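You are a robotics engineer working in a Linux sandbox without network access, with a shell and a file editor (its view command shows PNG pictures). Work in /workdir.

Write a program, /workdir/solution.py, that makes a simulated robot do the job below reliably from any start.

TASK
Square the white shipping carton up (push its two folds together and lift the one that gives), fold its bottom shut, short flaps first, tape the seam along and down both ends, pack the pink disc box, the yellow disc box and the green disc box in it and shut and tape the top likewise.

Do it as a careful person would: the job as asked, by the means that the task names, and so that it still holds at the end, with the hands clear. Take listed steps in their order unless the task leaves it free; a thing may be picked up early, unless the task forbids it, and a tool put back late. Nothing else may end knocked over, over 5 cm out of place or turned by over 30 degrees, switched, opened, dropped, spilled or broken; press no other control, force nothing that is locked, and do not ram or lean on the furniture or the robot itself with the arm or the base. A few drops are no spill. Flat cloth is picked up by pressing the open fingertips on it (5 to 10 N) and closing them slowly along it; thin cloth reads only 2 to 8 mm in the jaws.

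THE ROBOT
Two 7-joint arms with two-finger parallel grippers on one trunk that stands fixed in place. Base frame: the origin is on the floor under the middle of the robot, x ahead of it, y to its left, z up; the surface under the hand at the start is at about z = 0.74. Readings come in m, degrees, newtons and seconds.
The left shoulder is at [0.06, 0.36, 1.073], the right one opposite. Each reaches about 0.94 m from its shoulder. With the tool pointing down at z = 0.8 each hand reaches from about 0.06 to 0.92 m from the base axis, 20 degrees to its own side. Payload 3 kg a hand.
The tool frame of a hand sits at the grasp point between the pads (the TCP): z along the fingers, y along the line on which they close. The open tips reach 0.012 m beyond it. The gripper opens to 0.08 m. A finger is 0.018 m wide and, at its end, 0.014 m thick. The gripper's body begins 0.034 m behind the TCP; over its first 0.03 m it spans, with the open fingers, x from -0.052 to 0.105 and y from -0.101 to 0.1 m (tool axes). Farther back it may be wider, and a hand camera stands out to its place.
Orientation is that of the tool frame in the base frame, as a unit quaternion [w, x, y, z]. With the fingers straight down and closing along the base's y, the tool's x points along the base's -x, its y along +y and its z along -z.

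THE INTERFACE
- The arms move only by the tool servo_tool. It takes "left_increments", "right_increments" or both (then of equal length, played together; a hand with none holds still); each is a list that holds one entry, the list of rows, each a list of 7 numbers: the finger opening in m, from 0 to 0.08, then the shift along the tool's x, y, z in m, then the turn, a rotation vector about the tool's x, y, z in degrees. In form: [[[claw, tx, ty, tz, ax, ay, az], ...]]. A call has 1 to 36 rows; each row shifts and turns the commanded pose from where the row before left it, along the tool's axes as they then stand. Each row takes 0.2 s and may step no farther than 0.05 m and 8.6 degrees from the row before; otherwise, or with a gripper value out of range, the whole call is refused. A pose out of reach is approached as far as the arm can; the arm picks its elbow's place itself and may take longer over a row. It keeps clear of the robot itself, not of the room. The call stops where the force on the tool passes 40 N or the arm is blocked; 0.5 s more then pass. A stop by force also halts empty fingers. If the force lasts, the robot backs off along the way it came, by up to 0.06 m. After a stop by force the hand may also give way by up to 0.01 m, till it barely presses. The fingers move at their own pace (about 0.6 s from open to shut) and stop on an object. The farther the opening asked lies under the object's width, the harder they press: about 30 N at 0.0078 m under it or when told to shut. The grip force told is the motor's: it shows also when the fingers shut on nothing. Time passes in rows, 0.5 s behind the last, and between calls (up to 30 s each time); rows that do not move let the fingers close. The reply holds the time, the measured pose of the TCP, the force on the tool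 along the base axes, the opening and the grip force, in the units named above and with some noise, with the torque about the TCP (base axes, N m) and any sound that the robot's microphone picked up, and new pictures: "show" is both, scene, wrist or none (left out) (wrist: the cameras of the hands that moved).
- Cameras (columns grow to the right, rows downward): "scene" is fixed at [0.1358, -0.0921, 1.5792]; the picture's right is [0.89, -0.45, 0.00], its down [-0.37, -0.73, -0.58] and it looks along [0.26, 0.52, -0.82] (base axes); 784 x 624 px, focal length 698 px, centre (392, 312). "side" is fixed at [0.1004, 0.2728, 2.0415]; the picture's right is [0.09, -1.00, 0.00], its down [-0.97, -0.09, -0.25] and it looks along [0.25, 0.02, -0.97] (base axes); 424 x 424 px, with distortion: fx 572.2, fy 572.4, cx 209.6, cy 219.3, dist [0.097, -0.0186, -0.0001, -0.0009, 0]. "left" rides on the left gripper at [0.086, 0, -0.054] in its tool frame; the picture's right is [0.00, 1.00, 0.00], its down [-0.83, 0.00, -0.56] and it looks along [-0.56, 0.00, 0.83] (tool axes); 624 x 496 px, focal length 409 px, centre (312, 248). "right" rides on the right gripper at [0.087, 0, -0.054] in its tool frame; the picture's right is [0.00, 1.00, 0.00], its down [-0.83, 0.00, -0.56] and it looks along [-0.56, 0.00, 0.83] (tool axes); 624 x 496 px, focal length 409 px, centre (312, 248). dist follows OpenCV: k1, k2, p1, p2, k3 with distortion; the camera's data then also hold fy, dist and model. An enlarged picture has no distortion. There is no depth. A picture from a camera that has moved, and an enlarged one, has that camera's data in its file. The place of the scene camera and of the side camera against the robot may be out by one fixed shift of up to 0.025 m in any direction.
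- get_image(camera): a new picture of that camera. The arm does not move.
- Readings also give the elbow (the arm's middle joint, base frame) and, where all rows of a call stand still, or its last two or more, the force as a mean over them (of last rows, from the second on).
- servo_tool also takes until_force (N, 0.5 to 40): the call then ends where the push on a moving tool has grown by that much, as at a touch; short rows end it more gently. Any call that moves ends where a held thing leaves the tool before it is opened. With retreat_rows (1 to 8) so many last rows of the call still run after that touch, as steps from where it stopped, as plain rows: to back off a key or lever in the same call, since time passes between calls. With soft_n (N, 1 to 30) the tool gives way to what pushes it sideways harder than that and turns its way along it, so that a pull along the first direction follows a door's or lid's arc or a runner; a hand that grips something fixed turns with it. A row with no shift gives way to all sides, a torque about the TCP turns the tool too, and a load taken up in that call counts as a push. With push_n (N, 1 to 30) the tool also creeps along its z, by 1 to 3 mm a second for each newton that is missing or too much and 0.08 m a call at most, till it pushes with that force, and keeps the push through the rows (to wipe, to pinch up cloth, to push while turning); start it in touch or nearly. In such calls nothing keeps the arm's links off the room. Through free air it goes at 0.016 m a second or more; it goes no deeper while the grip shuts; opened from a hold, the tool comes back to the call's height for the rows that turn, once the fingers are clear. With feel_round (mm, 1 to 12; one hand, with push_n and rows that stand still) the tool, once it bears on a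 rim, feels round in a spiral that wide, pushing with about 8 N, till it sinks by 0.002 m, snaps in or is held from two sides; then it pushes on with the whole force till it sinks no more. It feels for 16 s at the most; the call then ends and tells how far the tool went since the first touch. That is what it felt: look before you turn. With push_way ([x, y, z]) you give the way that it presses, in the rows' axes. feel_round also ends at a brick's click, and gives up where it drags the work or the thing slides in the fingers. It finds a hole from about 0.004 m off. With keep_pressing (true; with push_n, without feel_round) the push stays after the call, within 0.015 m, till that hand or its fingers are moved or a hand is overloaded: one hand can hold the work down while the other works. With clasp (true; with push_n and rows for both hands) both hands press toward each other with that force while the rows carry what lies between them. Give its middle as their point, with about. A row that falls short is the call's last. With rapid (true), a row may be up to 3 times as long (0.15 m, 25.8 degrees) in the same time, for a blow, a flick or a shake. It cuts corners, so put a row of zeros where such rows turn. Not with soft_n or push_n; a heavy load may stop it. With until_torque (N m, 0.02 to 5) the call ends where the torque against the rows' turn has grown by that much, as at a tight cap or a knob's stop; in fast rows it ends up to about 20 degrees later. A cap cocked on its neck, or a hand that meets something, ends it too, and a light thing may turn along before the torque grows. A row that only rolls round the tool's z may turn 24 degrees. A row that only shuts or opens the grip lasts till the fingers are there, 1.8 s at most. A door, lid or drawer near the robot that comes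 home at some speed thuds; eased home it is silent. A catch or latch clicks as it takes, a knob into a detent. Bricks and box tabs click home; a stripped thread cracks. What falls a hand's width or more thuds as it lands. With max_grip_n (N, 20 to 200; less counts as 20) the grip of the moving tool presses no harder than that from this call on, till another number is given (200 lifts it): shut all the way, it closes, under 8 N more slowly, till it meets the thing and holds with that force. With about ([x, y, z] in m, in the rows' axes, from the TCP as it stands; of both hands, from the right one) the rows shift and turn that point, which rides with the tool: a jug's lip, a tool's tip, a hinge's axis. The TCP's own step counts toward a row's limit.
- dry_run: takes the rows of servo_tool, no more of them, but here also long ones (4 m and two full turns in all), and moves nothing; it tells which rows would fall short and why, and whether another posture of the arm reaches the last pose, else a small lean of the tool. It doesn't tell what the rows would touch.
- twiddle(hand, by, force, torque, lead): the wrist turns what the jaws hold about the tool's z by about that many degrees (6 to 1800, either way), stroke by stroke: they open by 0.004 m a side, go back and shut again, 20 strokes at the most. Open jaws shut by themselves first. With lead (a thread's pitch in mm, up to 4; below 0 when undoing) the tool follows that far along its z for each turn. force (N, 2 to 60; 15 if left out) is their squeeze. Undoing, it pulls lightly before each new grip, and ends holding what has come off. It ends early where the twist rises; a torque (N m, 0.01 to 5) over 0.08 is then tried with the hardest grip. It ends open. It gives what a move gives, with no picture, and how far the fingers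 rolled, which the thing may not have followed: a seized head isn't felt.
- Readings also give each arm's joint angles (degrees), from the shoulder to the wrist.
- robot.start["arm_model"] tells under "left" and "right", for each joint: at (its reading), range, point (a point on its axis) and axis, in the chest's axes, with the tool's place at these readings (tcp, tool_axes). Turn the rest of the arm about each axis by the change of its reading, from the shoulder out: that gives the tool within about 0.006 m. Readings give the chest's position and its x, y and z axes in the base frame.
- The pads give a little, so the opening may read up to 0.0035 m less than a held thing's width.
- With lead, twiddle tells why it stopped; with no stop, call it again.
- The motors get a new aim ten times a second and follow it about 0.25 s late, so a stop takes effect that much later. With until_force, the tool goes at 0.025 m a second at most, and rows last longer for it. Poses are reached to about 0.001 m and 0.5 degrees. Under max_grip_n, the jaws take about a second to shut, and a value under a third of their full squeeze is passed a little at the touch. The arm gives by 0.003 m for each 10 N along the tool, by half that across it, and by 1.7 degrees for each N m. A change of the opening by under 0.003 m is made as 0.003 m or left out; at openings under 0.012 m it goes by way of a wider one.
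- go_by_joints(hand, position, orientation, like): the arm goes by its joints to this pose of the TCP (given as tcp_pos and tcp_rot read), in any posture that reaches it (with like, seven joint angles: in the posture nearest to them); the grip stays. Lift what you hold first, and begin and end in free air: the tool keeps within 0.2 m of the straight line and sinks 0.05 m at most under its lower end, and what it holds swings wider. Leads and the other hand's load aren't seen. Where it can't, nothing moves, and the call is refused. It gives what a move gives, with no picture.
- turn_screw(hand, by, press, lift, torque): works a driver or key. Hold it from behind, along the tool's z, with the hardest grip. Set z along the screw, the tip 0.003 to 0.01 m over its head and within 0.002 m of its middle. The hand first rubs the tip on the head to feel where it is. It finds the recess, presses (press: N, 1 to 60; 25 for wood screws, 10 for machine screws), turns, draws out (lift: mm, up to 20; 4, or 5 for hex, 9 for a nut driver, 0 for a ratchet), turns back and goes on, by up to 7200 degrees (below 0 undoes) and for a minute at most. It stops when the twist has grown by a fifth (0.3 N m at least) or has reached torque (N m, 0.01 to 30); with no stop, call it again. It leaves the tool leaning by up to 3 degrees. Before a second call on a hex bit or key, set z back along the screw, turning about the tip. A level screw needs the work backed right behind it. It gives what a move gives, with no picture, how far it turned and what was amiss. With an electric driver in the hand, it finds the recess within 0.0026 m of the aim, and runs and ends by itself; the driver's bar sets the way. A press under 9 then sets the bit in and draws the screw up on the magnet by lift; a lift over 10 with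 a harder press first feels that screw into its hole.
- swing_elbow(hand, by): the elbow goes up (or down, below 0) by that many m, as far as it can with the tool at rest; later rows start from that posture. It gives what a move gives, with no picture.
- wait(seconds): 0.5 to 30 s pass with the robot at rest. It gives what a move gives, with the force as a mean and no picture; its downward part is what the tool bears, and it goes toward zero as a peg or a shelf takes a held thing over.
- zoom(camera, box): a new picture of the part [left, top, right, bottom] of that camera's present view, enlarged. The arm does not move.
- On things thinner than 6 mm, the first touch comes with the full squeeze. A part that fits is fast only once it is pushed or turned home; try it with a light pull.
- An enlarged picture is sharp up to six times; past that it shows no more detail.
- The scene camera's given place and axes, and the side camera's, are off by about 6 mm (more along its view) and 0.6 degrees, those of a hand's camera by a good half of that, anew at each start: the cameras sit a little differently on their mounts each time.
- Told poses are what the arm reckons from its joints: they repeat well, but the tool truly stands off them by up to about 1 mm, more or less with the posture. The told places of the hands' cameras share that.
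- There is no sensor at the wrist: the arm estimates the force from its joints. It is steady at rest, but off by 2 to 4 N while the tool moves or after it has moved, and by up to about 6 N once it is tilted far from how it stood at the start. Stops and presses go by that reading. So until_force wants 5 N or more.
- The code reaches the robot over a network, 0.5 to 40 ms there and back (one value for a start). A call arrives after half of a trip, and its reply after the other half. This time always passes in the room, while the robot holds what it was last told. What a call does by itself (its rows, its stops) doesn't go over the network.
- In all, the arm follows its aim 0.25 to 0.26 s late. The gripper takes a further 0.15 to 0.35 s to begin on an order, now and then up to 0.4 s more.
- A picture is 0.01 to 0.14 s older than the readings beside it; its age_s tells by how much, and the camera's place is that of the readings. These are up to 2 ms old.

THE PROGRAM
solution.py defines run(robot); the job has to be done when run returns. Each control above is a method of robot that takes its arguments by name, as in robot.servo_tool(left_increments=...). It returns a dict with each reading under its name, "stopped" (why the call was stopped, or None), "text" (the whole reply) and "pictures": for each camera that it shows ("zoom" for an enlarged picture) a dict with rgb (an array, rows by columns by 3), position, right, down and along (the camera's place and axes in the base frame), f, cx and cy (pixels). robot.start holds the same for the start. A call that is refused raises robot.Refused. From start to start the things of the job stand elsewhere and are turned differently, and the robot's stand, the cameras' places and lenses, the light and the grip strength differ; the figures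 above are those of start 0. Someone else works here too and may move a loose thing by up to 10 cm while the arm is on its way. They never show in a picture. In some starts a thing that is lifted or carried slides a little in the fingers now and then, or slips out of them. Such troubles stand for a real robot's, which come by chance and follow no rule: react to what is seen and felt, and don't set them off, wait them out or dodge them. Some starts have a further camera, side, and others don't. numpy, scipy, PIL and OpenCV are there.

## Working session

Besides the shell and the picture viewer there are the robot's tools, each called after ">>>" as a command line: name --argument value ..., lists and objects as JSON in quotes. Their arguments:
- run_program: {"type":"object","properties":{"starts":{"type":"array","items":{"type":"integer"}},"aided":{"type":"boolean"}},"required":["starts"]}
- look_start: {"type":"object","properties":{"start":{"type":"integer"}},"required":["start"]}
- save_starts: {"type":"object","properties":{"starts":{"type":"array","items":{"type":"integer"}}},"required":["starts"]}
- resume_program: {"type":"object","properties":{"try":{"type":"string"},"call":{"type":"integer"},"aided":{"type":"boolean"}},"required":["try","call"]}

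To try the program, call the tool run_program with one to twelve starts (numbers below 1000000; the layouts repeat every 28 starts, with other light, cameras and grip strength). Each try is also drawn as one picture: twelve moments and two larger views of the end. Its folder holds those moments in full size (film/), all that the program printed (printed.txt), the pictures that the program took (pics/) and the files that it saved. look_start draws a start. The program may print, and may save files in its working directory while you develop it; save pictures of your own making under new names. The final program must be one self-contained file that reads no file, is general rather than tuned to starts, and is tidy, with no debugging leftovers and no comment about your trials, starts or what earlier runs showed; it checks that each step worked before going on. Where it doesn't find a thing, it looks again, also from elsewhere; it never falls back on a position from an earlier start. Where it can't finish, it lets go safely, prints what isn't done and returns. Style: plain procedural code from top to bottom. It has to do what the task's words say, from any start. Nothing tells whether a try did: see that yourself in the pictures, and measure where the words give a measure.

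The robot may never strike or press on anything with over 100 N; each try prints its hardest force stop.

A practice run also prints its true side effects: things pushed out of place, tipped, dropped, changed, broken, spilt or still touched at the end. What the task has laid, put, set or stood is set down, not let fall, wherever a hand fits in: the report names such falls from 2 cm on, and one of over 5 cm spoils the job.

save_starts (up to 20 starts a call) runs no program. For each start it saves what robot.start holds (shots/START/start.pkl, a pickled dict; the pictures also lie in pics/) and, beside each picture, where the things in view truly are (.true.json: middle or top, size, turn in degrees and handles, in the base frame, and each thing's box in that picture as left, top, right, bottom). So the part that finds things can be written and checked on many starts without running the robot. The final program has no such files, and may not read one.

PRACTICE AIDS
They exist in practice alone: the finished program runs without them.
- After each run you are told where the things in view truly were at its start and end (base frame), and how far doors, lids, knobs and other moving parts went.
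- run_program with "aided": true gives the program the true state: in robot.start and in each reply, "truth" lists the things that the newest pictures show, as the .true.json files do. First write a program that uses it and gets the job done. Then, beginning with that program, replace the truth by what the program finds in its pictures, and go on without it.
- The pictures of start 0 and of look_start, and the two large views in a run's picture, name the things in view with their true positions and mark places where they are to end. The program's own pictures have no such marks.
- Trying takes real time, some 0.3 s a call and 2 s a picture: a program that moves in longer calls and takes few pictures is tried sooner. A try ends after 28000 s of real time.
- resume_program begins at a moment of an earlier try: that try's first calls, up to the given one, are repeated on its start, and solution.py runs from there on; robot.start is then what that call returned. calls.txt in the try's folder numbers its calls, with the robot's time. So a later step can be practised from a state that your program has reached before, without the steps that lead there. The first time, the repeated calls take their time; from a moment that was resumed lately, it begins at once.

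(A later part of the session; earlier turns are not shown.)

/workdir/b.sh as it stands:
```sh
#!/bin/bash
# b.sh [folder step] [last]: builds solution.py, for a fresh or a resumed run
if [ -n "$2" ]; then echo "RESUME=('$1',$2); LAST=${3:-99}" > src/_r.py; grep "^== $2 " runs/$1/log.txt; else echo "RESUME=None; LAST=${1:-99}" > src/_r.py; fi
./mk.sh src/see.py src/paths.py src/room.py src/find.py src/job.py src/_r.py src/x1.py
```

```bash
cd /workdir; cat src/paths.py src/room.py
```

```text
# ---------------------------------------------------------------- the hands' paths, for a carton that lies or stands at a pose

def smooth(keys, steps):
    """The rows of keys, with so many put between them that no column changes by more than its step."""
    keys, rows = np.array(keys, float), []
    for a, b in zip(keys, keys[1:]):
        count = max(1, int(np.ceil((np.abs(b - a) / steps).max())))
        rows += [a + (b - a) * (i + 1) / count for i in range(count)]
    return [keys[0]] + rows


def site(pose, height=0.0):
    """The point so high over a pose, and the ways ahead and to the left there."""
    return placed(height * Z, pose), heading(pose[2]), heading(pose[2] + 90)


def rim_height(packed):
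    return DEPTH + (0.001 if packed else FLAP)


def fold_poses(flat, opened, lean, squeeze, shift):
    """Both hands on the folds, the sleeve opened and its lower long wall leaning by so many degrees on the edge that stays down."""
    middle, _, left = site(flat)
    apex = middle + (shift - 0.03) * left
    first = apex + (0.2 * cos(lean) - squeeze / 2) * left + (0.2 * sin(lean) + 0.0047) * Z
    second = apex - (0.14 * cos(opened - lean) - squeeze / 2) * left + (0.14 * sin(opened - lean) + 0.003) * Z
    return (tip_at(first, frame(leaning(-left, max(0, opened - lean - 22)), -left), 0.04, (0.009, 0, 0.0085)),
            tip_at(second, frame(leaning(left, min(0.55 * lean, 30, 20 + (opened - lean) / 2)), -left), 0.04, (-0.009, 0, 0.005)))


def fold_paths(flat, keys, steps=(4, 3, 0.0033, 0.01)):
    return [list(path) for path in zip(*(fold_poses(flat, *key) for key in smooth(keys, steps)))]


OPENING = [(2, 0, -0.02, 0), (2, 0, 0.02, 0), (6, 0, 0.026, 0), (12, 0, 0.022, 0), (20, 0, 0.016, 0), (45, 25, 0.01, 0),
           (90, 53, 0.004, 0.02), (128, 68, 0.003, 0.04)]
EASING = [OPENING[-1], (105, 72, 0.002, 0.1), (85, 72, 0, 0.12), (75, 70, -0.004, 0.12)]


def standing_path(lying, place, shut):
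    """The right hand pinches a long flap of the lying carton, and turns it up about its middle on the way to its place."""
    middle, ahead, left = site(lying, LENGTH * cos(lying[3]))
    up = rot(ahead, -lying[3]) @ Z
    pinch = middle - WIDTH * left + 0.062 * up - (DEPTH / 2 + FLAP - 0.018) * ahead
    grip = frame(ahead * cos(25) - up * sin(25), up)

    def carried(share, height):
        turn = rot(Z, wrap(place[2] - lying[2]) * share) @ rot(left, 90 * share) @ rot(ahead, lying[3] * share)
        centre = middle + (site(place)[0] - middle) * share
        return np.array([*centre[:2], TABLE + height]) + turn @ (pinch - middle), turn @ grip, 0.0

    def lowest(share):
        return LENGTH * cos(90 * share) + (rim_height(shut) - DEPTH / 2) * sin(90 * share)

    swing = [carried(0, lowest(0) + 0.025)] + [carried(s, lowest(s) + 0.025) for s in np.linspace(0.1, 1, 10)]
    return [(pinch - 0.05 * ahead, grip, 0.06), (pinch, grip, 0.06)] + swing + [carried(1, lowest(1))]


def short_flap_path(pose, packed, end, deepest):
    """Shut fingers behind the short flap at an end. The hand is turned so that its camera misses the long flap."""
    rim, ahead, _ = site(pose, rim_height(packed) - 0.0035)
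    inward, path = -end * ahead, []
    aside = np.cross(inward, Z)
    for angle in range(-20, deepest + 1, 5):
        axes = rot(aside, 15 + 15 * np.clip(angle / 90, 0, 1)) @ frame(-Z, aside * cos(24) - inward * sin(24))
        flap, behind = sin(angle) * inward + cos(angle) * Z, sin(angle) * Z - cos(angle) * inward
        path.append(tip_at(rim - LENGTH * inward + 0.05 * flap + 0.016 * behind + 0.01 * aside, axes, 0.0, (0, 0, 0.003)))
    return path


LONG_FLAP_WAY = [(0, 0.0695), (0.0176, 0.0657), (0.0338, 0.0585), (0.0467, 0.0467), (0.051, 0.032), (0.05, 0.018), (0.048, 0.0085)]
SPREAD_FLAP_WAY = [(-0.09, 0.032), (-0.055, 0.032), (-0.035, 0.048), (-0.016, 0.062)]
SPREADING_WAY = [(0.017, 0.052), (0, 0.051), (-0.02, 0.045), (-0.035, 0.031), (-0.045, 0.01), (-0.045, -0.014)]


def long_flap_paths(pose, packed, spread):
    """The left hand's pose on the short flaps with its way from there, and each hand's way over its long flap."""
    rim, _, left = site(pose, rim_height(packed))
    way = (SPREAD_FLAP_WAY if spread else [(-0.03, 0.069)]) + LONG_FLAP_WAY
    lefts, rights = ([tip_at(rim + (WIDTH - inward) * out + height * Z, frame(leaning(-out, 45), out), 0.08)
                      for inward, height in way] for out in (left, -left))
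    keeping = tip_at(rim + 0.038 * left - 0.006 * Z, frame(-Z, left), 0.08)
    return [keeping, raised(keeping, 0.1), raised(lefts[0], 0.11 - way[0][1])], lefts, rights


def spreading_paths(pose):
    rim, _, left = site(pose, rim_height(True))
    return [[tip_at(rim + (WIDTH - inward) * out + height * Z, frame(leaning(-out, 15), out), 0.0)
             for inward, height in SPREADING_WAY] for out in (left, -left)]


ROLLER = np.array([0.141, -0.0505, 0.029])
GRIP = np.array([-0.031, -0.0185, 0.032]), frame(leaning(X, -12), -X)
WALL_HEIGHTS = (-0.008, -0.025, -0.04)
DOWN = WALL_HEIGHTS[-1]


def gun_grasp(gun):
    return placed(GRIP[0] - 0.008 * X, gun), rot(Z, gun[2]) @ GRIP[1], 0.046


def rolling(top, ahead, way, height, lean):
    """The hand pose that puts the roller's axle so far toward the seam's near end and so high over it, the gun leaning that way."""
    right = np.cross(ahead, Z)
    axes = rot(right, lean) @ np.column_stack([-Z, ahead, right])
    return top - way * ahead + height * Z + axes @ (GRIP[0] - ROLLER), axes @ GRIP[1], 0.0


def taping_path(pose, packed):
    """The right hand's way in outline, in step with holding_path."""
    top, ahead, _ = site(pose, rim_height(packed) + 0.0015)
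    keys = [(-0.13, DOWN, 5), (-0.1, 0.01, 5)] + [(0, 0.01, -18)] * 6
    return [rolling(top, ahead, *key) for key in keys + [(0.1, 0.01, 36), (0.12, -0.01, 76), (0.115, DOWN, 76), (0.115, DOWN, 30)]]


def holding_path(pose, packed):
    """The left hand presses astride the seam at its near end, and later, out of the gun's way, beside the tape."""
    top, ahead, left = site(pose, rim_height(packed) - 0.0025)
    near = tip_at(top - 0.075 * ahead, frame(-Z, -ahead), 0.045)
    side = tip_at(top + 0.03 * ahead + 0.052 * left, frame(leaning(-left, 40), left), 0.05, (0.009, 0, 0.012))
    return [near, raised(near, 0.06), (near[0] + 0.08 * Z + 0.17 * left + 0.02 * ahead, near[1], 0.05),
            (side[0] + 0.08 * Z + 0.08 * left,) + side[1:], raised(side, 0.02), side]


def clasp_poses(pose, place, tilt, lift, press):
    """Both hands with the edge of a pad on a long wall, as only the pads grip card; their other fingers are over the shut end.
    The carton is tilted toward its far end by so many degrees, and as far on its way to the place."""
    at = np.array(pose[:3]) + np.r_[np.subtract(place[:2], pose[:2]), wrap(place[2] - pose[2])] * tilt / 90
    middle, ahead, left = site(at, (DEPTH / 2 + FLAP) * cos(tilt) + (LENGTH + 0.0015) * sin(tilt) + lift)
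    point, wrist = (rot(left, tilt) @ v for v in (0.022 * Z - 0.015 * ahead, sin(50) * Z - cos(50) * ahead))
    poses = []
    for inward in (-left, left):
        R = frame(inward * cos(33) - wrist * sin(33), np.cross(wrist, left))
        poses.append(tip_at(middle + point + (press - WIDTH - 0.0015) * inward, R, 0.08, (0, -0.04 * np.sign(R[:, 1] @ wrist), 0.012)))
    return poses


def tipping_paths(pose, place, press):
    keys = [(tilt, 0.006) for tilt in range(0, 91, 10)] + [(90, -0.001)]
    return [list(path) for path in zip(*(clasp_poses(pose, place, *key, press) for key in keys))]


SLOTS = {'pink': (0.036, 0.027), 'yellow': (0.036, -0.027), 'green': (-0.036, 0)}
BOX_GRIP = 2 * BOX[2] - 0.005


def slot_pose(pose, slot):
    """The left hand holds a box, a little off its middle, on the carton's floor, with its camera inside the flaps."""
    return placed(np.array([*slot, 0.0062 + BOX_GRIP]), pose), frame(-Z, -np.sign(slot[0]) * heading(pose[2])), 0.0


# ---------------------------------------------------------------- room on the table

def lattice(*ranges):
    return np.stack(np.meshgrid(*ranges, indexing='ij'), -1).reshape(-1, len(ranges))


def outline(half_x, half_y, *heights):
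    points = lattice(*(np.linspace(-half, half, 2 + int(half / 0.008)) for half in (half_x, half_y)), heights)
    return points[(np.abs(points[:, 0]) == half_x) | (np.abs(points[:, 1]) == half_y)]


def slab(half_x, half_y, height):
    return lattice(*(np.linspace(-half, half, 2 + int(half / 0.012)) for half in (half_x, half_y)), [height])


HAND_BODY = np.vstack([outline(0.021, 0.102, -0.034, -0.09), lattice([-0.052], [-0.022, 0.022], [-0.045, -0.08]),
                       lattice([0.075, 0.111], [-0.019, 0.019], [-0.05, -0.085]),
                       [0.055 * heading(a) - back * Z for a in range(0, 360, 45) for back in (0.15, 0.22, 0.29)]])
GUN_BODY = (np.array([HUB[:2] + 0.0545 * heading(a)[:2] for a in range(0, 360, 20)] + [(0.153, -0.05), (0.14, -0.063), (-0.153, -0.018)]))
GUN_BODY = (np.array([(x, y, z) for x, y in GUN_BODY for z in (0, 0.058)]) - GRIP[0]) @ GRIP[1]
# Blocks that hold each thing: middle and half sizes in its own axes, and how far it leans back.
BULK = {colour: [(BOX[2] * Z, BOX, 0)] for colour in COLOURS}
BULK['tape gun'] = [((0.0375, 0.0095, 0), (0.051, 0.051, 0.058), 0), ((-0.087, -0.018, 0), (0.067, 0.012, 0.046), 0),
                    ((0.115, -0.035, 0), (0.04, 0.028, 0.058), 0)]
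BULK['leaflet'] = [((0.0445, 0, -0.0227), (0.05, 0.21, 0.297), 27)]
BULK['wall'] = [((0, 1.012, 0), (2, 1, 2), 0)]
BULK['flat carton'] = [((0, 0, 0), (0.12, 0.17, 0.012), 0)]
BULK['standing carton'] = [((0, 0, 0), (LENGTH, WIDTH, 0.17), 0), ((0, 0, 0.125), (LENGTH, WIDTH + 0.062, 0.018), 0)]


def hand_points(*poses, holding=np.zeros((0, 3))):
    points = []
    for place, axes, opening in poses:
        fingers = [(x, y * (opening / 2 + thick), z) for x in (-0.009, 0.009) for y in (-1, 1)
                   for thick, z in ((0, 0.012), (0.014, 0.012), (0.02, -0.012), (0.025, -0.034))]
        points.append(place + np.vstack([fingers, HAND_BODY, holding]) @ axes.T)
    return np.vstack(points)


def room(points, names):
    """How near the points (the last axis but one) come to these things; below 0 if they reach into one."""
    least = np.full(points.shape[:-2], 1.0)
    for name in names:
        pose = S['at'][name]
        for middle, half, lean in BULK[name]:
            beyond = np.abs((points - placed(np.array(middle), pose)) @ (rot(Z, pose[2]) @ rot(Y, lean))) - half
            least = np.minimum(least, (np.linalg.norm(np.maximum(beyond, 0), axis=-1) + np.minimum(beyond.max(-1), 0)).min(-1))
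    return least


def spread_over(points, poses):
    """Points that belong to the pose (0, 0, 0), at each of these poses."""
    turns = Rotation.from_rotvec(poses[:, 2:3] * Z, degrees=True).as_matrix()
    return points @ turns.transpose(0, 2, 1) + (poses * (1, 1, 0))[:, None]


def room_at(points, poses, names):
    return np.concatenate([room(spread_over(points, poses[k:k + 100]), names) for k in range(0, len(poses), 100)])


def crowding(points, poses, moving=np.inf):
    """Grows where the points, put at the poses, come near the things on the table. A box costs no more than moving it."""
    points = points[np.unique(np.round(points / 0.008), axis=0, return_index=True)[1]]
    cost, S['gaps'] = 0, []
    for name, height in [(colour, 0.11) for colour in COLOURS] + [('tape gun', 0.11), ('leaflet', 0.3)]:
        gap = room_at(points[points[:, 2] < TABLE + height], poses, [name])
        S['gaps'].append(gap)
        cost = cost + np.minimum(5 * shortfall(gap, 0.025) + 0.5 * shortfall(gap, 0.06), moving if name in COLOURS else np.inf)
    return cost


def overhang(points, poses):
    return 8 * shortfall(((spread_over(points, poses) - S['corner']) @ S['inward']).min(1), 0.025)


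def strain(hand, path):
    """The least that a path asks of an arm, if the other arm is out of the way."""
    Q = postures(hand, path[0])
    return follow(hand, Q, path, other_shoulder(hand))[0].min() if len(Q) else np.inf


def cheapest(poses, costs, paths):
    """The pose at which its cost and the strain of the paths there, (hand, path) each, add up to the least.
    A pose that strains the arms tells against those near it."""
    feared, totals = np.zeros(len(poses)), {}
    for _ in range(50):
        k = np.argmin(costs + feared)
        if k in totals:
            break
        load = sum(min(strain(hand, path), 20) for hand, path in paths(poses[k]))
        totals[k] = costs[k] + load
        feared = np.maximum(feared, min(load, 20) * (1 - np.linalg.norm((poses - poses[k]) / (0.07, 0.07, 30), axis=1)))
        feared[k] = load
    best = min(totals, key=totals.get)
    S['dbg'] = '%.1f+%.1f n=%d gaps %s' % (costs[best], totals[best] - costs[best], len(totals), I([g[best] * 1e3 for g in S['gaps']]))
    S['dbg'] += ' ' + ','.join('%.1f' % strain(*p) for p in paths(poses[best]))
    if totals[best] > 40:
        raise Snag('there is no place on the table where the hands can do this')
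    return poses[best]


def table_poses(step, turns):
    ahead, left, turn = lattice(np.arange(0.06, 0.36, step), np.arange(-0.6, -0.28, step), turns).T
    places = S['corner'] + np.outer(ahead, S['inward']) + np.outer(left, np.cross(Z, S['inward']))
    return np.column_stack([places[:, :2], turn + azimuth(S['inward'])])


def work_sweep(pose):
    """Points of all that comes near the table while the carton that stands at a pose is worked on."""
    points = [hand_points(*taping_path(pose, packed), holding=GUN_BODY) for packed in (False, True)]
    return np.vstack(points + [hand_points(*sum(tipping_paths(pose, pose, -0.025), [])), hand_points(*short_flap_path(pose, True, 1, 100)[::4]),
                               hand_points(*sum(long_flap_paths(pose, True, True), [])), placed(slab(0.15, WIDTH + 0.01, 0.04), pose)])


def flat_sweep(flat):
    return np.vstack([hand_points(*sum(fold_paths(flat, OPENING + EASING, (12, 9, 0.02, 0.03)), [])), placed(slab(0.12, 0.17, 0.01), flat)])


def choose_work_place():
    """Where the carton is to stand: on the table, with room for the hands and the gun, and within easy reach."""
    poses = table_poses(0.018, np.arange(-30, 31, 6))
    reach = np.hypot(*(poses[:, :2] - 0.52 * heading(13)[:2]).T)
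    costs = crowding(work_sweep(np.zeros(3)), poses, 3) + overhang(outline(LENGTH, WIDTH, 0), poses) + 40 * reach ** 2

    def paths(pose):
        keeping, lefts, _ = long_flap_paths(pose, True, True)
        tipping, folding = tipping_paths(pose, pose, 0), short_flap_path(pose, False, 1, 105)
        return [('right', taping_path(pose + off, True)) for off in ((0.004, 0, 5), (-0.012, 0, -2))] + [
            ('left', keeping + lefts[::9]), ('right', standing_path(opened(pose + (0.008, 0, 4)), pose, True)[::3]),
            ('left', tipping[0][::3]), ('right', tipping[1][::3]), ('left', holding_path(pose, True)),
            ('left', [above(folding[0])] + folding[::12])]
    return cheapest(poses, costs, paths)


def opened(pose, skew=0, short=0, long=0):
    return np.r_[pose[:3], skew, short, short, long, long]


def lying_pose(flat):
    """Where the carton that is squared up from this flat pose comes to lie."""
    return opened(np.r_[placed(0.048 * Y, flat)[:2], flat[2]], 16)


def choose_flat_place(flat, work):
    """Where the flat carton is to lie, so that the hands get at its folds and can take it on to the work place."""
    poses = np.vstack([flat, table_poses(0.015, np.arange(-35, 26, 5))])
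    costs = crowding(flat_sweep(np.zeros(3)), poses, 2) + overhang(outline(0.05, 0.15, 0), poses)
    costs += 40 * ((poses[:, :2] - work[:2]) ** 2).sum(1) + (wrap(poses[:, 2] - work[2]) / 40) ** 2 + (wrap(poses[:, 2] - flat[2]) / 90) ** 2
    costs[0] -= 1

    def paths(pose):
        folding = fold_paths(pose, OPENING + EASING, (30, 30, 1, 1))
        return [('right', standing_path(lying_pose(pose + (0.008, 0, 4)), work, False)[::3]), ('left', folding[0]), ('right', folding[1])]
    return cheapest(poses, costs, paths)


def drag_route(start, goal):
    """The flat carton's poses on its way, by the place where it has the most room to turn."""
    turn, vias = wrap(goal[2] - start[2]), (start[:2] + goal[:2]) / 2 + lattice(*[np.arange(-0.15, 0.16, 0.025)] * 2)
    routes = np.array([[start, (*via, start[2] + first * turn), (*via, start[2] + second * turn), (*goal[:2], start[2] + turn)]
                       for via in vias for first, second in ((0.5, 0.5), (0, 0.5), (0.5, 1), (0, 1))])
    poses = np.concatenate([routes[:, :-1] + share * np.diff(routes, axis=1) for share in (0.25, 0.5, 0.75, 1)], 1)
    costs = crowding(placed(outline(0.12, 0.17, 0.01), np.zeros(3)), poses.reshape(-1, 3)) + overhang(outline(0.04, 0.04, 0), poses.reshape(-1, 3))
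    costs = costs.reshape(len(routes), -1)
    lengths = np.linalg.norm(np.diff(routes[..., :2], axis=1), axis=2).sum(1)
    return list(routes[np.argmin(costs.max(1) + costs.mean(1) + 8 * lengths)])


def other_things(colour):
    return [name for name in S['at'] if name in BULK and name != colour]


def box_grasp(box, askew=0, off=0.012, lean=0):
    way = heading(box[2] + askew)
    return placed(np.array([off, 0, BOX_GRIP]), box), frame(leaning(way, lean), way), 0.08 if askew else 0.056


def box_grasps(colour):
    """The grasps of a box that the hand has room for, the squarest first, each with the box's pose as the hand faces it."""
    found = []
    for way, askew, off, lean in lattice((0, 180), (0, -15, 15, -30, 30, -42, 42, -52, 52), (-0.012, 0, 0.012), (0, -15, 15)):
        box = S['at'][colour] + (0, 0, way)
        grasp = box_grasp(box, askew, off, lean)
        gap = room(hand_points(grasp, raised(grasp, 0.025), raised(grasp, 0.05)), other_things(colour))
        found += [(abs(askew) / 15 + abs(lean) / 15 + (off != 0.012) / 2 + 3 * shortfall(gap, 0.02), box, grasp)] * int(gap > 0.008)
    return [entry[1:] for entry in sorted(found, key=lambda entry: entry[0])]


def free_places(colour, box, grasp, kept_clear):
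    """Where a box that is held by this grasp can be slid to: out of the way of the points, and with room for a square grasp."""
    here, others = np.zeros(3), other_things(colour)
    poses = box + lattice(*[np.arange(-0.16, 0.17, 0.02)] * 2, np.arange(-75, 76, 15))
    body = placed(outline(BOX[0], BOX[1] + 0.005, 0.01, 2 * BOX[2]), here)
    hand = (hand_points(grasp) - placed(0 * Z, box)) @ rot(Z, box[2]) + TABLE * Z
    askew = wrap(azimuth(grasp[1][:, 0]) - box[2])
    costs = 6 * np.linalg.norm(poses[:, :2] - box[:2], axis=1) + np.abs(poses[:, 2] - box[2]) / 90 + overhang(body, poses)
    costs += 4 * shortfall(cKDTree(kept_clear).query(spread_over(body, poses))[0].min(1), 0.04)
    costs += 2 * shortfall(room_at(body, poses, others), 0.035)
    for turn in (0, askew):
        costs += 2 * shortfall(np.max([room_at(hand_points(box_grasp(here + (0, 0, turn + way))), poses, others)
                                       for way in (0, 180)], 0), 0.03)
    for k in np.argsort(costs)[:300]:
        way = box + np.linspace(0, 1, 8)[:, None] * (poses[k] - box)
        gaps = room_at(np.vstack([body, hand]), way, others)
        if gaps.min() > min(gaps[0], 0.008) - 0.003:
            yield poses[k]
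```

```bash
cd /workdir; cat src/find.py src/dev.py src/x1.py src/x2.py
```

```text
# ---------------------------------------------------------------- finding things

CLEAR = 0.42


def look(*hands):
    return [prepare(hand, S['robot'].get_image(camera=hand)['pictures'][hand]) for hand in hands or HANDS]


def look_at(target, way, slope=62, distance=0.42):
    """The views of a target, about along a way, from the hand on its side: none if that hand cannot get there."""
    hand = HANDS[int((target - placed(0 * Z, S['work'])) @ heading(S['work'][2] + 90) < -0.05)]
    try:
        make_way(hand)
        reach(hand, *([looking(target, rot(Z, turn) @ way, slope, distance)] for turn in (0, -25, 25, -50, 50)))
    except Snag:
        return []
    return look(hand)


def lookouts(guess, close=False):
    """Views from where the hands are, then from over the place where a thing should be, and from over each part of the table."""
    if not close:
        yield look()
    targets = [placed(np.array([0.25, -aside, 0]), S['at']['wall']) for aside in (0.45, 0.15, 0.75)]
    for target in targets if guess is None else [placed(0.05 * Z, guess)] + targets:
        views = look_at(target, S['inward'])
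        if views:
            yield views


def find(*guesses, sights=None):
    """Each guess is a name and a pose or None. Notes the pose of the one that is seen best, and gives its name and the views."""
    for views in sights or lookouts(guesses[0][1]):
        name, pose, _, share = max(((name,) + spot(name, guess, views) for name, guess in guesses), key=lambda fit: fit[2])
        judge(name, pose, share)
        if share > CLEAR:
            S['at'][name] = pose
            return name, views
    raise Snag('the %s is not found' % guesses[0][0])


def find_again(name, close=False):
    find((name, S['at'][name]), sights=lookouts(S['at'][name], close))
    return S['at'][name]


def note_table(pose):
    S['at']['wall'] = pose
    S.update(inward=heading(pose[2]), corner=placed(0 * Z, pose))
    S['wall'] = heading(pose[2] + 90), S['corner'] @ heading(pose[2] + 90) + 0.012


def survey():
    """Finds the table and all that stands on it, and how the hands' cameras sit on their mounts."""
    first = [prepare(camera, S['robot'].start['pictures'][camera]) for camera in HANDS + ('scene',)]
    yaw, near, left = find_table(first)
    note_table(np.r_[(near * heading(yaw) + left * heading(yaw + 90))[:2], yaw])
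    S['work'] = np.r_[placed(np.array([0.2, -0.43, 0]), S['at']['wall'])[:2], yaw]
    park(*HANDS)
    views = look()
    seen = [(table_shape, refine(views + first[:2], table_shape, S['at']['wall'], (22, 14, 9, 6)))]
    seen += [(SHAPES[name], pose) for name in THINGS for pose, _, share in [spot(name, None, views)] if share > 0.3]
    note_table(calibrate(views + first[:2], seen)[0])
    print('   table', I(S['at']['wall'] * (1e3, 1e3, 1)))
    for name in THINGS:
        find((name, None), sights=itertools.chain([[mounted(view, S['mounts']) for view in views]], lookouts(None, True)))
    S['form'], S['lane'] = 'flat carton', S['wall'][1] - placed(0 * Z, S['at']['tape gun']) @ S['wall'][0]


def carton():
    return S['at'][S['form']]


def see_carton(form, guess, *flaps):
    """Parks the hands, and tells whether the carton has taken this form, near the guess. Notes it, and the angles of these flaps."""
    park(*HANDS)
    before, (S['form'], views) = S['form'], find((form, guess), (S['form'], carton()))
    if S['form'] != before:
        del S['at'][before]
    if flaps:
        S['at'][S['form']] = fit_flaps(views, SHAPES[S['form']], carton(), flaps)
        print('     flaps', I(carton()[3:]))
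    print('     truth', brief(S['T']))
    S['views'] = views
    return S['form'] == form


def same_place(pose, other, shift=0.008, turn=4):
    return np.linalg.norm(pose[:2] - other[:2]) < shift and abs(wrap(pose[2] - other[2], 180)) < turn


def seen_again(name, *hands):
    """A thing's pose as these hands see it now, if it is near where it was."""
    shape, views = SHAPES[name], look(*hands)
    tries = [refine(views, shape, S['at'][name], (first, 14, 9, 6, 4, 3)) for first in (14, 30)]
    pose = max(tries, key=lambda at: agreement(views, shape, at, 3))
    share = agreement(views, shape, pose, 3)[1]
    judge(name, pose, share, 'again')
    return pose if share > 0.4 and same_place(pose, S['at'][name], 0.012, 12) else None


def approach(name, go, *hands):
    """go(pose) takes the hands over a thing. It is called anew if the thing has been moved meanwhile. Gives what go gives."""
    for _ in range(4):
        planned = S['at'][name]
        outcome, pose = go(planned), seen_again(name, *hands)
        if pose is not None and same_place(pose, planned):
            return outcome
        park(*hands)
        if same_place(find_again(name, name in COLOURS), planned):
            return go(S['at'][name])
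    raise Snag('the %s does not stay in its place' % name)


import pickle, time, builtins
_LOG = open('log.txt', 'w')
def print(*a):
    _LOG.write(' '.join(str(x) for x in a) + '\n'); _LOG.flush()
def I(v): return ','.join('%d' % round(x) for x in v)
KNOWN = ('time_s', 'left_', 'right_', 'chest', 'left joints allow', 'right joints allow', 'stops so far', 'hardest press', 'force stops')
def trace(hands):
    r = S['reply']; S['calls'] = S.get('calls', 0) + 1
    for l in r['text'].split('\n'):
        if l and not l.startswith(KNOWN) and not (l.startswith('heard') and 'rip' in l) and 'as much as was asked' not in l: print('     !! t=%.1f' % r['time_s'], l[:130])
def trace_plan(hand, rank, byj, track):
    off = np.abs(track[0] - joints(hand)).max()
    if S.get('plans', 1) and (rank > 1.5 or off > 10 or S.get('plans') == 2 and rank > 0.6): print('   reach', hand, 'rank %.1f' % rank, 'J' if byj else 's', I(track[0]), '->', I(track[-1]), '| now ' + I(joints(hand)) if off > 10 else '')
def note(tag, *hands, q=False):
    r = S['reply']; s = '[%s] t=%.1f' % (tag, r['time_s'])
    for h in hands:
        s += ' | %s p=%s e=%s F=%s' % (h[0].upper(), I(measured(h)[0] * 1000), I((measured(h)[0] - S[h][0]) * 1000), I(force(h)))
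        if S[h][2] < 0.005: s += ' g=%.1f' % (jaws(h) * 1000)
        if q: s += ' q=%s' % I(joints(h))
    print(s)
def save(name, pic):
    cv2.imwrite(name + '.png', pic['rgb'][:, :, ::-1]); pickle.dump(pic, open(name + '.pkl', 'wb'))
def truth(r):
    T = {}
    for t in r.get('truth') or []:
        n = t['name'].replace('white shipping carton', 'C').strip()
        if n == 'disc box': T.setdefault('boxes', []).append(t)
        else: T[n] = t
    return T
def brief(T):
    s = ''
    for k, t in T.items():
        if k != 'boxes' and 'now' in t and abs(t['now']) > 1.5 and k not in ('C back wall',) and not (k == 'C left wall' and 'C right wall' in T): s += ' %s=%.0f' % (''.join(w[0] for w in k.split()[1:]), t['now'])
    for k in S.get('watch', ('C',)):
        for t in (T.get(k, []) if k == 'boxes' else [T[k]] if k in T else []):
            s += ' | %s %s yaw %d tilt %s' % (k[:3], I(np.array(t.get('centre', t.get('top'))) * 1000), t.get('yaw'), t.get('tilt'))
    return s
def snap(tag='', cam='side', keep=True):
    r = S['robot'].get_image(camera=cam); T = truth(r); S['n'] = S.get('n', 0) + 1
    if keep: save('s%02d_%s' % (S['n'], tag), r['pictures'][cam])
    print('   <%s>' % tag + brief(T))
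    return T
def zoomP(cam, P, half, tag):
    c = S.setdefault('cams', {}).get(cam) or S['robot'].get_image(camera=cam)['pictures'][cam]; S['cams'][cam] = c
    d = np.array(P) - c['position']; u = c['cx'] + c['f'] * (d @ c['right']) / (d @ c['along']); v = c['cy'] + c['f'] * (d @ c['down']) / (d @ c['along'])
    r = S['robot'].zoom(camera=cam, box=[max(0, int(u - half)), max(0, int(v - half)), int(u + half), int(v + half)]); S['n'] = S.get('n', 0) + 1
    save('s%02d_%s' % (S['n'], tag), r['pictures']['zoom'])
def resume(robot, start=22):
    s0 = pickle.load(open('/workdir/shots/%d/start.pkl' % start, 'rb'))
    for k in ('arm_model', 'chest position'): robot.start.setdefault(k, s0[k])
    begin(robot)
    for h in HANDS:
        if robot.start[h + '_finger_force'] > 10: S[h] = S[h][:2] + (0.0,)
def true_pose(name, T, guess):
    if name in COLOURS and T.get('boxes'):
        b = min(T['boxes'], key=lambda b: np.linalg.norm(np.array(b['centre'][:2]) - guess[:2])); return np.r_[b['centre'][:2], b['yaw']]
    if name == 'tape gun' and 'red tape gun' in T: return np.r_[T['red tape gun']['centre'][:2], T['red tape gun']['yaw']]
    if name == 'flat carton' and 'C' in T: c = T['C']; return np.r_[(np.array(c['centre']) + 0.07 * heading(c['yaw']))[:2], c['yaw'] + 90]
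    if name.split()[-1] in ('carton', 'sleeve') and 'C' in T and 'C back wall' in T:
        a, b = np.array(T['C']['centre']), np.array(T['C back wall']['centre']); return np.r_[(a + b)[:2] / 2, T['C']['yaw'] if abs(a[2] - b[2]) < .01 and T['C'].get('tilt', 0) % 180 < 45 or 1 else 0]
def judge(name, pose, share, tag='see'):
    T = S.get('T', {}); t = true_pose(name, T, pose); K = np.r_[1e3, 1e3, np.ones(len(pose) - 2)]
    if not S.get('mute'): print('  %s %s %s q%.2f' % (tag, ''.join(w[:4] for w in name.split()), I(pose * K), share), '' if t is None else 'err ' + I(np.r_[(pose[:2] - t[:2]) * 1e3, wrap(pose[2] - t[2], 90)]))
class Spy:
    """keeps the truth and pictures of the newest looks"""
    def __init__(s, robot): s.r = robot; s.last = None
    def __getattr__(s, k):
        f = getattr(s.r, k)
        if k in ('start', 'Refused'): return f
        def g(**a):
            r = f(**a); S['ncalls'] = S.get('ncalls', 0) + 1
            if k == 'get_image':
                if s.last != k: S['T'] = {}; S['g'] = S.get('g', 0) + 1; S['pics'] = {}
                t = truth(r); t['boxes'] = S['T'].get('boxes', []) + t.get('boxes', []); S['T'].update(t); S['pics'].update(r['pictures'])
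                if not S.get('offline'): pickle.dump((S['pics'], S['T'], {k: S.get(k) for k in KEEP}), open('g%02d.pkl' % S['g'], 'wb'))
            s.last = k
            return r
        return g
KEEP = ('at', 'mounts', 'casts', 'inward', 'corner', 'wall', 'work', 'form', 'held')
def mark(k, words):
    print('== %d %s t=%.0f call=%d g=%d cpu=%.0f' % (k, words, S['reply']['time_s'], S.get('ncalls', 0), S.get('g', 0), time.process_time()))
    if not S.get('offline'): pickle.dump({n: v for n, v in S.items() if n not in ('robot', 'reply', 'pics', 'gaps', 'cams', 'views')}, open('state%02d.pkl' % k, 'wb'))
def trouble():
    if 'log' in S: print(S.pop('log'))
    snap('snag', 'scene'); note('snag', 'left', 'right', q=True)
def gun_check():
    if not S.get('guncheck'): return
    t = truth(S['robot'].get_image(camera='right')).get('red tape gun')
    if t: print('   gun: tcp in gun axes', np.round((measured('right')[0] - t['centre']) @ rot(Z, t['yaw']) * 1e3 + (0, 0, 29), 1), 'tilt', t['tilt'], 'yaw off', round(wrap(azimuth(-S['right'][1][:, 0]) - t['yaw']), 1), 'grip', S['reply']['right_finger_force'], 'told', np.round((S['right'][0] - placed(0 * Z, S['at']['tape gun'])) @ rot(Z, S['at']['tape gun'][2]) * 1e3, 1))
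S['guncheck'] = 1


def run(robot):
    first = 0
    if RESUME:
        folder, first = RESUME
        S.update(pickle.load(open('/workdir/runs/%s/state%02d.pkl' % (folder, first), 'rb'))); S['robot'] = Spy(robot); take_reply(robot.start)
        if 'lane' not in S: S['lane'] = S['wall'][1] - placed(0 * Z, S['at']['tape gun']) @ S['wall'][0]
    else: begin(Spy(robot))
    for k, step in enumerate(STEPS):
        if k < first: continue
        if k > LAST: return
        mark(k, step[0])
        if not carry_out(*step):
            print('FAILED', step[0]); return
    park(*HANDS); print('DONE t=%.0f' % S['reply']['time_s'])
def run(robot):
    begin(Spy(robot)); S['wall']=(Y,3.0); S['work']=np.array([.55,.1,0])
    reach('right',[(np.array([.35,-.45,1.2]),frame(-Z,-X),.08)])
    for k,(p,t) in enumerate((((.42,.33,1.12),(0.05,0,.9)),((.3,.42,1.15),(0.05,0,.9)),((.5,.1,1.15),(0.05,0,.9)))):
        p,t=np.array(p),np.array(t); d=t-p; way=unit(d*(1,1,0)); slope=np.degrees(np.arctan2(-d[2],np.linalg.norm(d[:2])))
        try: reach('left',*([looking(t,way,s,np.linalg.norm(d))] for s in (slope+12,slope+25,slope+35)))
        except Snag: print('no',k); continue
        snap('t%d'%k,'left'); note('l','left')
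```

```bash
cd /workdir; cat src/see.py; cat t5.py
```

```text
# ---------------------------------------------------------------- pictures

WOOD = np.array([0.14, 0.23])
# Each paint: the middle of its log(red / green) and log(green / blue), and how far they stray.
PAINTS = {'wood': (0.14, 0.23, 0.06, 0.09), 'white': (-0.01, -0.02, 0.07, 0.08), 'pink': (0.27, 0.01, 0.09, 0.09),
          'yellow': (0.11, 0.5, 0.08, 0.12), 'green': (-0.26, 0.2, 0.11, 0.08), 'orange': (0.38, 0.64, 0.13, 0.22),
          'red': (0.85, 0.05, 0.35, 0.16)}


def prepare(camera, picture):
    """A view: the camera's data, and the picture as two hues and a lightness.
    A camera's colour cast is the one under which its first picture shows the most white together with the most wood."""
    logs = np.log(cv2.GaussianBlur(picture['rgb'].astype(np.float32), (0, 0), 0.7) + 8)
    tone = np.dstack([logs[..., 0] - logs[..., 1], logs[..., 1] - logs[..., 2], logs.mean(2) - np.percentile(logs.mean(2), 70)])
    if camera not in S['casts']:
        hues, bins = tone[tone[..., 2] > -0.4][:, :2], np.linspace(-0.255, 0.255, 52)
        white, wood = (cv2.GaussianBlur(np.histogram2d(*(hues - paint).T, bins)[0], (0, 0), 2) for paint in (0, WOOD))
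        S['casts'][camera] = np.array(np.unravel_index((wood * np.sqrt(white)).argmax(), wood.shape)) * 0.01 - 0.25
    tone[..., :2] -= S['casts'][camera]
    if camera in HANDS:
        tone[378:] = np.nan
    told = np.array(picture['position']), np.column_stack([picture[k] for k in ('right', 'down', 'along')])
    return mounted(dict(camera=camera, told=told, f=picture['f'], centre=np.array([picture['cx'], picture['cy']]) - 0.5,
                        tone=tone), S['mounts'])


def mounted(view, mounts):
    """The view as it truly stands, given how far each hand's camera is shifted and turned on its mount."""
    mount = mounts[HANDS.index(view['camera'])] if view['camera'] in HANDS else np.zeros(6)
    origin, axes = view['told']
    return dict(view, origin=origin + axes @ mount[:3], axes=axes @ Rotation.from_rotvec(mount[3:], degrees=True).as_matrix())


def project(view, points):
    seen = (points - view['origin']) @ view['axes']
    return view['centre'] + view['f'] * seen[..., :2] / np.maximum(seen[..., 2:], 1e-3)


def lookup(image, pixels):
    """The image's values at the pixels, nan outside it."""
    flat = pixels.reshape(-1, 2).astype(np.float32)
    padded = np.pad(flat, ((0, -len(flat) % 1024), (0, 0))).reshape(-1, 1024, 2)
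    values = cv2.remap(image, padded, None, cv2.INTER_LINEAR, borderValue=(np.nan,) * 3)
    return values.reshape(padded.size // 2, -1)[:len(flat)].reshape(pixels.shape[:-1] + image.shape[2:])


def likeness(tone, paint):
    a, b, da, db = PAINTS[paint]
    return 1 / (1 + (((tone[..., 0] - a) / da) ** 2 + ((tone[..., 1] - b) / db) ** 2) ** 2)


def find_table(views):
    """The table's direction, its near edge and its edge along the wall, from where its wood shows."""
    x, y = np.meshgrid(np.arange(0.1, 1.15, 0.005), np.arange(-0.8, 0.8, 0.005), indexing='ij')
    cells = np.dstack([x, y, np.full_like(x, TABLE)])
    tones = [lookup(view['tone'], project(view, cells)) for view in views]
    wood = np.any([(likeness(tone, 'wood') > 0.4) & (tone[..., 2] > -0.8) for tone in tones], 0)
    cells = cells[cv2.morphologyEx(np.uint8(wood), cv2.MORPH_OPEN, np.ones((9, 9))) > 0]
    if len(cells) < 2000:
        raise Snag('the table is not seen')
    found = []
    for yaw in np.arange(-60, 60.1, 0.5):
        ahead, left = cells @ heading(yaw), cells @ heading(yaw + 90)
        near, far_left = np.percentile(ahead, 0.3), np.percentile(left, 99.7)
        found.append((np.exp((near - ahead) / 0.03).sum() + np.exp((left - far_left) / 0.03).sum(), yaw, near, far_left))
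    return max(found)[1:]


# ---------------------------------------------------------------- shapes: painted flat faces, in a thing's own axes

LENGTH, WIDTH, DEPTH, FLAP = 0.1015, 0.0715, 0.1, 0.07
BOX = np.array([0.038, 0.016, 0.038])
HUB = np.array([0.0375, 0.0095, 0.0525])
COLOURS = ('pink', 'yellow', 'green')


def panel(paint, middle, a, b):
    return paint, middle + np.array([a + b, b - a, -a - b, a - b])


def block(paint, middle, half):
    x, y, z = np.diag(half)
    return [panel(paint, middle + c, a, b) for c, a, b in ((z, x, y), (x, y, z), (-x, y, z), (y, x, z), (-y, x, z))]


def disc(paint, middle, radius):
    return paint, middle + radius * np.array([heading(a) for a in range(0, 360, 20)])


def box_shape(colour):
    return lambda: block(colour, BOX[2] * Z, BOX)


def gun_shape():
    """The handle, the tape roll and its hub. The gun's x points from the handle to the roller."""
    return block('red', np.array([-0.087, -0.018, 0.0285]), (0.065, 0.0095, 0.016)) + [
        disc('orange', HUB, 0.0545), disc('red', HUB + 0.001 * Z, 0.037)]


def leaflet_shape():
    up = 0.1485 * (cos(63) * X + sin(63) * Z)
    return [panel('white', up, up, 0.21 * Y)]


def table_shape():
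    """The table's top, from its near corner at the wall."""
    return [panel('wood', np.array([0.75, -0.75, 0]), 0.75 * X, 0.75 * Y)]


def flat_shape():
    """The flat carton's upper layer: the short wall on the left, the long one on the right, and their flaps."""
    return [panel('white', np.array([x, y, z]), deep * X, (half - 0.003 * (x != 0)) * Y)
            for y, z, half in ((0.1003, 0.0086, 0.07), (-0.07, 0.0115, 0.1003))
            for x, deep in ((-0.085, 0.035), (0, 0.05), (0.085, 0.035))]


def carton_shape(lying, shut):
    """The opened carton, standing or lying with its mouth toward -x, its other end shut or not.
    Its pose goes on with its skew and with how far the mouth's flaps are folded in: the short ones, then the long ones."""
    def shape(skew, *angles):
        if lying:
            mouth, long, wide = -X, rot(X, -skew) @ Z, Y
            rim = LENGTH * long[2] * Z + DEPTH / 2 * mouth
        else:
            mouth, long, wide = Z, X, heading(90 - skew)
            rim = (DEPTH + (0.001 if shut else FLAP)) * Z
        faces = [panel('white', rim - DEPTH * mouth, LENGTH * long, WIDTH * wide)] * shut
        walls = [(k * LENGTH * long, WIDTH * wide, 0.0035) for k in (1, -1)] + [(k * WIDTH * wide, LENGTH * long, 0) for k in (1, -1)]
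        for (out, side, drop), angle in zip(walls, angles):
            inward, narrow = -unit(out - unit(side) * (out @ unit(side))), side - 0.0042 * unit(side)
            flap = FLAP / 2 * (cos(angle) * mouth + sin(angle) * inward)
            faces += [panel('white', rim + out - (DEPTH + drop) / 2 * mouth, (DEPTH - drop) / 2 * mouth, side),
                      panel('white', rim + out - drop * mouth + flap, flap, narrow)]
            faces += [panel('white', rim + out - (DEPTH + FLAP / 2) * mouth, FLAP / 2 * mouth, narrow)] * (not shut)
        return faces
    return shape


def placed(points, pose):
    """Points of a thing in the base frame; its pose is x, y and its turn."""
    return points @ rot(Z, pose[2]).T + (pose[0], pose[1], TABLE)


def faces_at(shape, pose):
    return [(paint, placed(corners, pose)) for paint, corners in shape(*pose[3:])]


def hidden(view, points, faces):
    rays, covered = points - view['origin'], np.zeros(len(points), bool)
    for _, corners in faces:
        sides = np.roll(corners, -1, 0) - corners
        normal = np.cross(sides[0], sides[1])
        share = (corners[0] - view['origin']) @ normal / (rays @ normal + 1e-15)
        inward = np.cross(normal, sides)
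        covered |= (share < 0.999) & ((view['origin'] + share[:, None] * rays) @ inward.T > (corners * inward).sum(1)).all(1)
    return covered


# ---------------------------------------------------------------- fitting shapes to views

def edge_marks(faces):
    """Marks along all edges: the two corners that each lies between, how far along, and its face."""
    marks, first = [], 0
    for k, (_, corners) in enumerate(faces):
        for i, side in enumerate(np.roll(corners, -1, 0) - corners):
            count = int(np.ceil(np.linalg.norm(side) / 0.009))
            marks += [(first + i, first + (i + 1) % len(corners), (j + 0.5) / count, k) for j in range(count)]
        first += len(corners)
    return [np.array(column) for column in zip(*marks)]


def mark_points(faces, marks):
    corners = np.vstack([corners for _, corners in faces])
    sides = corners[marks[1]] - corners[marks[0]]
    return corners[marks[0]] + marks[2][:, None] * sides, sides


def match_edges(view, faces, marks, reach):
    """For the marks in view: their numbers, their outward normals, the best edge within so many pixels, and how clear it is."""
    points, sides = mark_points(faces, marks)
    inner = np.array([corners.mean(0) for _, corners in faces])[marks[3]] - points
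    inner = points + 0.003 * inner / np.linalg.norm(inner, axis=1, keepdims=True)
    pixels = project(view, points)
    tangents = project(view, points + 0.01 * sides) - pixels
    tangents /= np.linalg.norm(tangents, axis=1, keepdims=True) + 1e-9
    normals = tangents[:, ::-1] * (1, -1)
    normals *= np.where(((pixels - project(view, inner)) * normals).sum(1, keepdims=True) < 0, -1, 1)
    steps = np.arange(-reach - 4, reach + 3)
    lines = pixels[:, None] + steps[:, None] * normals[:, None]
    tone = np.mean([lookup(view['tone'], lines + k * tangents[:, None]) for k in (-1.5, 0, 1.5)], 0)
    seen = np.flatnonzero(~np.isnan(tone).any((1, 2)) & ~hidden(view, inner, faces))
    tone = tone[seen]
    slope = np.linalg.norm((tone[:, 4:] - tone[:, 2:-2]) * (1.3, 1.3, 1), axis=2)
    before, here, after = slope[:, :-2], slope[:, 1:-1], slope[:, 2:]
    paints = np.array([paint for paint, _ in faces])[marks[3][seen]]
    painted = np.zeros(here.shape)
    for paint in set(paints):
        painted[paints == paint] = likeness(tone[paints == paint, 1:2 * reach + 2], paint)
    clear = here ** 2 / (here ** 2 + 0.08 ** 2) * (0.2 + 0.8 * painted) * (here >= before) * (here >= after)
    best = (np.arange(len(seen)), (clear * np.exp(-(steps[4:-2] / (reach + 1)) ** 2)).argmax(1))
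    shift = best[1] - reach + np.clip((after - before)[best] / (2 * (2 * here - before - after)[best] + 1e-6), -0.5, 0.5)
    return seen, normals[seen], pixels[seen] + shift[:, None] * normals[seen], clear[best]


def agreement(views, shape, pose, reach=2):
    """A score for how well the shape's edges in view lie on edges, and the share of them that do."""
    faces = faces_at(shape, pose)
    clear = np.concatenate([match_edges(view, faces, edge_marks(faces), reach)[3] for view in views])
    return (clear - 0.35).sum(), clear.sum() / max(len(clear), 30)


def pull_onto_edges(state, spread, prior, sights, reaches):
    """Changes the state till shapes' edges lie on those in the views. sights(state) lists views, each with a shape's faces.
    The state is taken to be within the spread of the prior, or of where it stands if there is none."""
    marks = [edge_marks(faces) for _, faces in sights(state)]
    for reach in reaches:
        matches = [match_edges(view, faces, mark, reach) for (view, faces), mark in zip(sights(state), marks)]
        weights = np.concatenate([match[3] for match in matches]) / 8

        def misses(at):
            return np.concatenate([((project(view, mark_points(faces, mark)[0][seen]) - pixels) * normals).sum(1)
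                                   for (view, faces), mark, (seen, normals, pixels, _) in zip(sights(at), marks, matches)])

        miss, change = misses(state), np.zeros(len(state))
        J = np.column_stack([(misses(state + step / 50) - miss) * 50 for step in np.diag(spread)])
        for width in (reach, reach * 0.7, reach * 0.5, reach * 0.4):
            weighted = J.T * weights / (1 + ((miss + J @ change) / width) ** 2) ** 2
            change = -np.linalg.solve(weighted @ J + np.eye(len(state)), weighted @ miss + np.nan_to_num((state - prior) / spread))
        state = state + change * spread
    return state


def refine(views, shape, pose, reaches=(14, 9, 6, 4, 3)):
    spread = np.array([0.02, 0.02, 10, 2, 4, 4, 4, 4][:len(pose)])
    return pull_onto_edges(np.array(pose, float), spread, np.r_[[np.nan] * 3, pose[3:]],
                           lambda at: [(view, faces) for faces in [faces_at(shape, at)] for view in views], reaches)


def calibrate(views, things):
    """Finds the mounts of the hands' cameras under which all views agree on the things, each a shape and its pose."""
    def sights(state):
        shapes = [faces_at(shape, pose) for (shape, _), pose in zip(things, state[12:].reshape(-1, 3))]
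        return [(view, faces) for view in [mounted(view, state[:12].reshape(2, 6)) for view in views] for faces in shapes]

    state = np.concatenate([*S['mounts'], *(pose for _, pose in things)])
    spread = np.array(([0.002] * 3 + [0.22] * 3) * 2 + [0.02, 0.02, 10] * len(things))
    state = pull_onto_edges(state, spread, np.r_[np.zeros(12), state[12:] * np.nan], sights, (10, 8, 6, 4, 3, 3))
    S['mounts'] = state[:12].reshape(2, 6)
    return state[12:].reshape(-1, 3)


def spots_on(faces):
    return [(paint, corners.mean(0) + share * (corner - corners.mean(0)))
            for paint, corners in faces for corner in corners[::len(corners) // 4] for share in (0.45, 0.85)]


def search(views, spots, places, turns, count=5):
    """The places and turns, well apart, at which a thing's spots (paint, point) show their paints best."""
    scores = np.zeros((len(turns), len(places)))
    for view, paint in [(view, paint) for view in views for paint in {paint for paint, _ in spots}]:
        shows = cv2.GaussianBlur(likeness(view['tone'], paint) * (view['tone'][..., 2] > -1.5), (0, 0), 1.5) - 0.3
        points = np.array([point for name, point in spots if name == paint])
        for k, turn in enumerate(turns):
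            scores[k] += np.nansum(lookup(shows, project(view, places[:, None] + points @ rot(Z, turn).T)), 1)
    poses = []
    for _ in range(count):
        k, i = np.unravel_index(scores.argmax(), scores.shape)
        poses.append([*places[i, :2], turns[k]])
        scores[np.ix_(np.abs(wrap(turns - turns[k])) < 25, np.linalg.norm(places - places[i], axis=1) < 0.035)] = -np.inf
    return poses


def best_fit(views, shape, poses):
    """The best of the poses once refined, after nudges that get it off any wrong edges."""
    def best(tries):
        return max((refine(views, shape, at) for at in tries), key=lambda at: agreement(views, shape, at))

    pose = best(poses)
    nudges = [np.r_[0.014 * heading(pose[2] + a)[:2], 0] for a in (0, 90, 180, 270)] + [(0, 0, a) for a in (-9, 0, 9)]
    return best([np.r_[pose[:3] + nudge, pose[3:]] for nudge in nudges])


def fit_flaps(views, shape, pose, flaps):
    """Tries each of these flaps at all its angles."""
    for k in flaps:
        tries = [np.r_[pose[:k], angle, pose[k + 1:]] for angle in np.r_[pose[k], -80:91:6]]
        pose = max(tries, key=lambda at: agreement(views, shape, at, 3)[0] - 3 * (at[k] != pose[k]))
    return refine(views, shape, pose, (6, 4, 3))


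def table_places(step, near=0.0, far=0.62):
    a, b = np.meshgrid(np.arange(near, far, step), np.arange(0, 1.0, step))
    return S['corner'] + a.reshape(-1, 1) * S['inward'] - b.reshape(-1, 1) * np.cross(Z, S['inward'])


def wood_at(xs, ys):
    return [('wood', np.array([x, y, 0])) for x in xs for y in ys]


SHAPES = {colour: box_shape(colour) for colour in COLOURS}
SHAPES.update({'tape gun': gun_shape, 'leaflet': leaflet_shape, 'flat carton': flat_shape,
               'lying sleeve': carton_shape(True, False), 'standing sleeve': carton_shape(False, False),
               'lying carton': carton_shape(True, True), 'standing carton': carton_shape(False, True)})
THINGS = COLOURS + ('tape gun', 'leaflet', 'flat carton')
SPOTS = {colour: spots_on(box_shape(colour)()) for colour in COLOURS}
SPOTS['leaflet'] = [('white', np.array([z / 2, y, z])) for z in (0.015, 0.06) for y in np.linspace(-0.19, 0.19, 7)] \
    + wood_at([-0.02], np.linspace(-0.2, 0.2, 7)) + wood_at([0.01], [-0.235, 0.235])
SPOTS['flat carton'] = spots_on(flat_shape()) + 2 * wood_at([-0.14, 0.14], [-0.15, -0.05, 0.05, 0.15]) \
    + 2 * wood_at([-0.1, 0, 0.1], [-0.19, 0.19])
SPOTS['tape gun'] = spots_on(gun_shape()[::6]) + [('orange', HUB + 0.046 * heading(a)) for a in range(0, 360, 45)]


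def spot(name, guess, views):
    """The pose at which the views show a thing best, its score and the share of its edges that they show there.
    The opened carton, being as white as the leaflet, is only looked for near the guess."""
    shape, places, turns = SHAPES[name], table_places(0.013), np.arange(0, 180 if name in COLOURS else 360, 10)
    if name == 'leaflet':
        places, turns = table_places(0.013, 0.3, 0.65), azimuth(S['inward']) + np.arange(-30, 31, 5)
    if name in THINGS:
        poses = search(views, SPOTS[name], places, turns, 6)
    else:
        places = places[(np.linalg.norm(places[:, :2] - guess[:2], axis=1) < 0.14) & (room(places[:, None], ['leaflet']) > 0.07)]
        poses = search(views, spots_on(shape(*guess[3:])), places, guess[2] + np.arange(-40, 41, 10), 6)
        poses = [np.r_[pose, guess[3:]] for pose in poses]
    pose = best_fit(views, shape, poses + [guess] * (guess is not None))
    return (pose,) + agreement(views, shape, pose)
import os; os.environ['OMP_NUM_THREADS']='1'; os.environ['OPENBLAS_NUM_THREADS']='1'
os.system('./b.sh')
from geo import *
from lay import things
import pickle,time,sys
from multiprocessing import Pool
def setup(s):
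    f=fresh(s); st=f.start; S['casts']={}; S['mounts']=np.zeros((2,6))
    V=[prepare(c,st['pictures'][c]) for c in ('scene','left','right')]
    yaw,near,left=find_table(V); S['inward']=heading(yaw); S['corner']=near*heading(yaw)+left*heading(yaw+90)+TABLE*Z; S['wall']=(heading(yaw+90),left+.012)
    T,B=things(s); A=S['at']={c:np.r_[b['centre'][:2],b['yaw']] for c,b in zip(COLOURS,B)}; A['wall']=np.r_[S['corner'][:2],yaw]
    sh,sp=SHAPES['leaflet'],SPOTS['leaflet']; A['leaflet']=best_fit(V[1:],sh,search(V,sp,table_places(.013,.3,.65),yaw+np.arange(-25,26,5)))
    if s<12:
        pics,_=pickle.load(open('runs/053_start%d/g01_survey.pkl'%s,'rb')); A['leaflet']=spot('leaflet',None,[prepare(c,pics[c]) for c in HANDS])[0]
    if s==19: A['leaflet']=np.array([.8,.2,0])
    g=T.get('red tape gun'); sh,sp=SHAPES['tape gun'],SPOTS['tape gun']
    A['tape gun']=np.r_[g['centre'][:2],g['yaw']] if g else best_fit(V[1:],sh,search(V,sp,table_places(.013),yaw+np.arange(-40,41,5)))
    c=T['white shipping carton']; A['flat carton']=np.r_[(np.array(c['centre'])+0.07*heading(c['yaw']))[:2],c['yaw']+90]
    return f
def job(s):
    setup(s); t=time.time(); A=S['at']; K=[1e3,1e3,1]; o='%2d'%s
    try:
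        w=choose_work_place(); o+=' | work %s %s %.0fs'%(I(w*K),S['dbg'],time.time()-t); t=time.time()
        p=choose_flat_place(A['flat carton'],w); o+=' | flat %s>%s %s %.0fs'%(I(A['flat carton']*K),I(p*K),S['dbg'],time.time()-t)
        return o,dict(A,work=w,target=p)
    except Snag as e: return o+' none',dict(A)
if __name__=='__main__':
    L=[int(a) for a in sys.argv[1:]] or range(28)
    R=[]
    with Pool(2) as P:
        for r in P.imap(job,L,1): R.append(r); print(r[0],flush=True)
    pickle.dump({s:r[1] for s,r in zip(L,R)},open('v/places.pkl','wb'))
```

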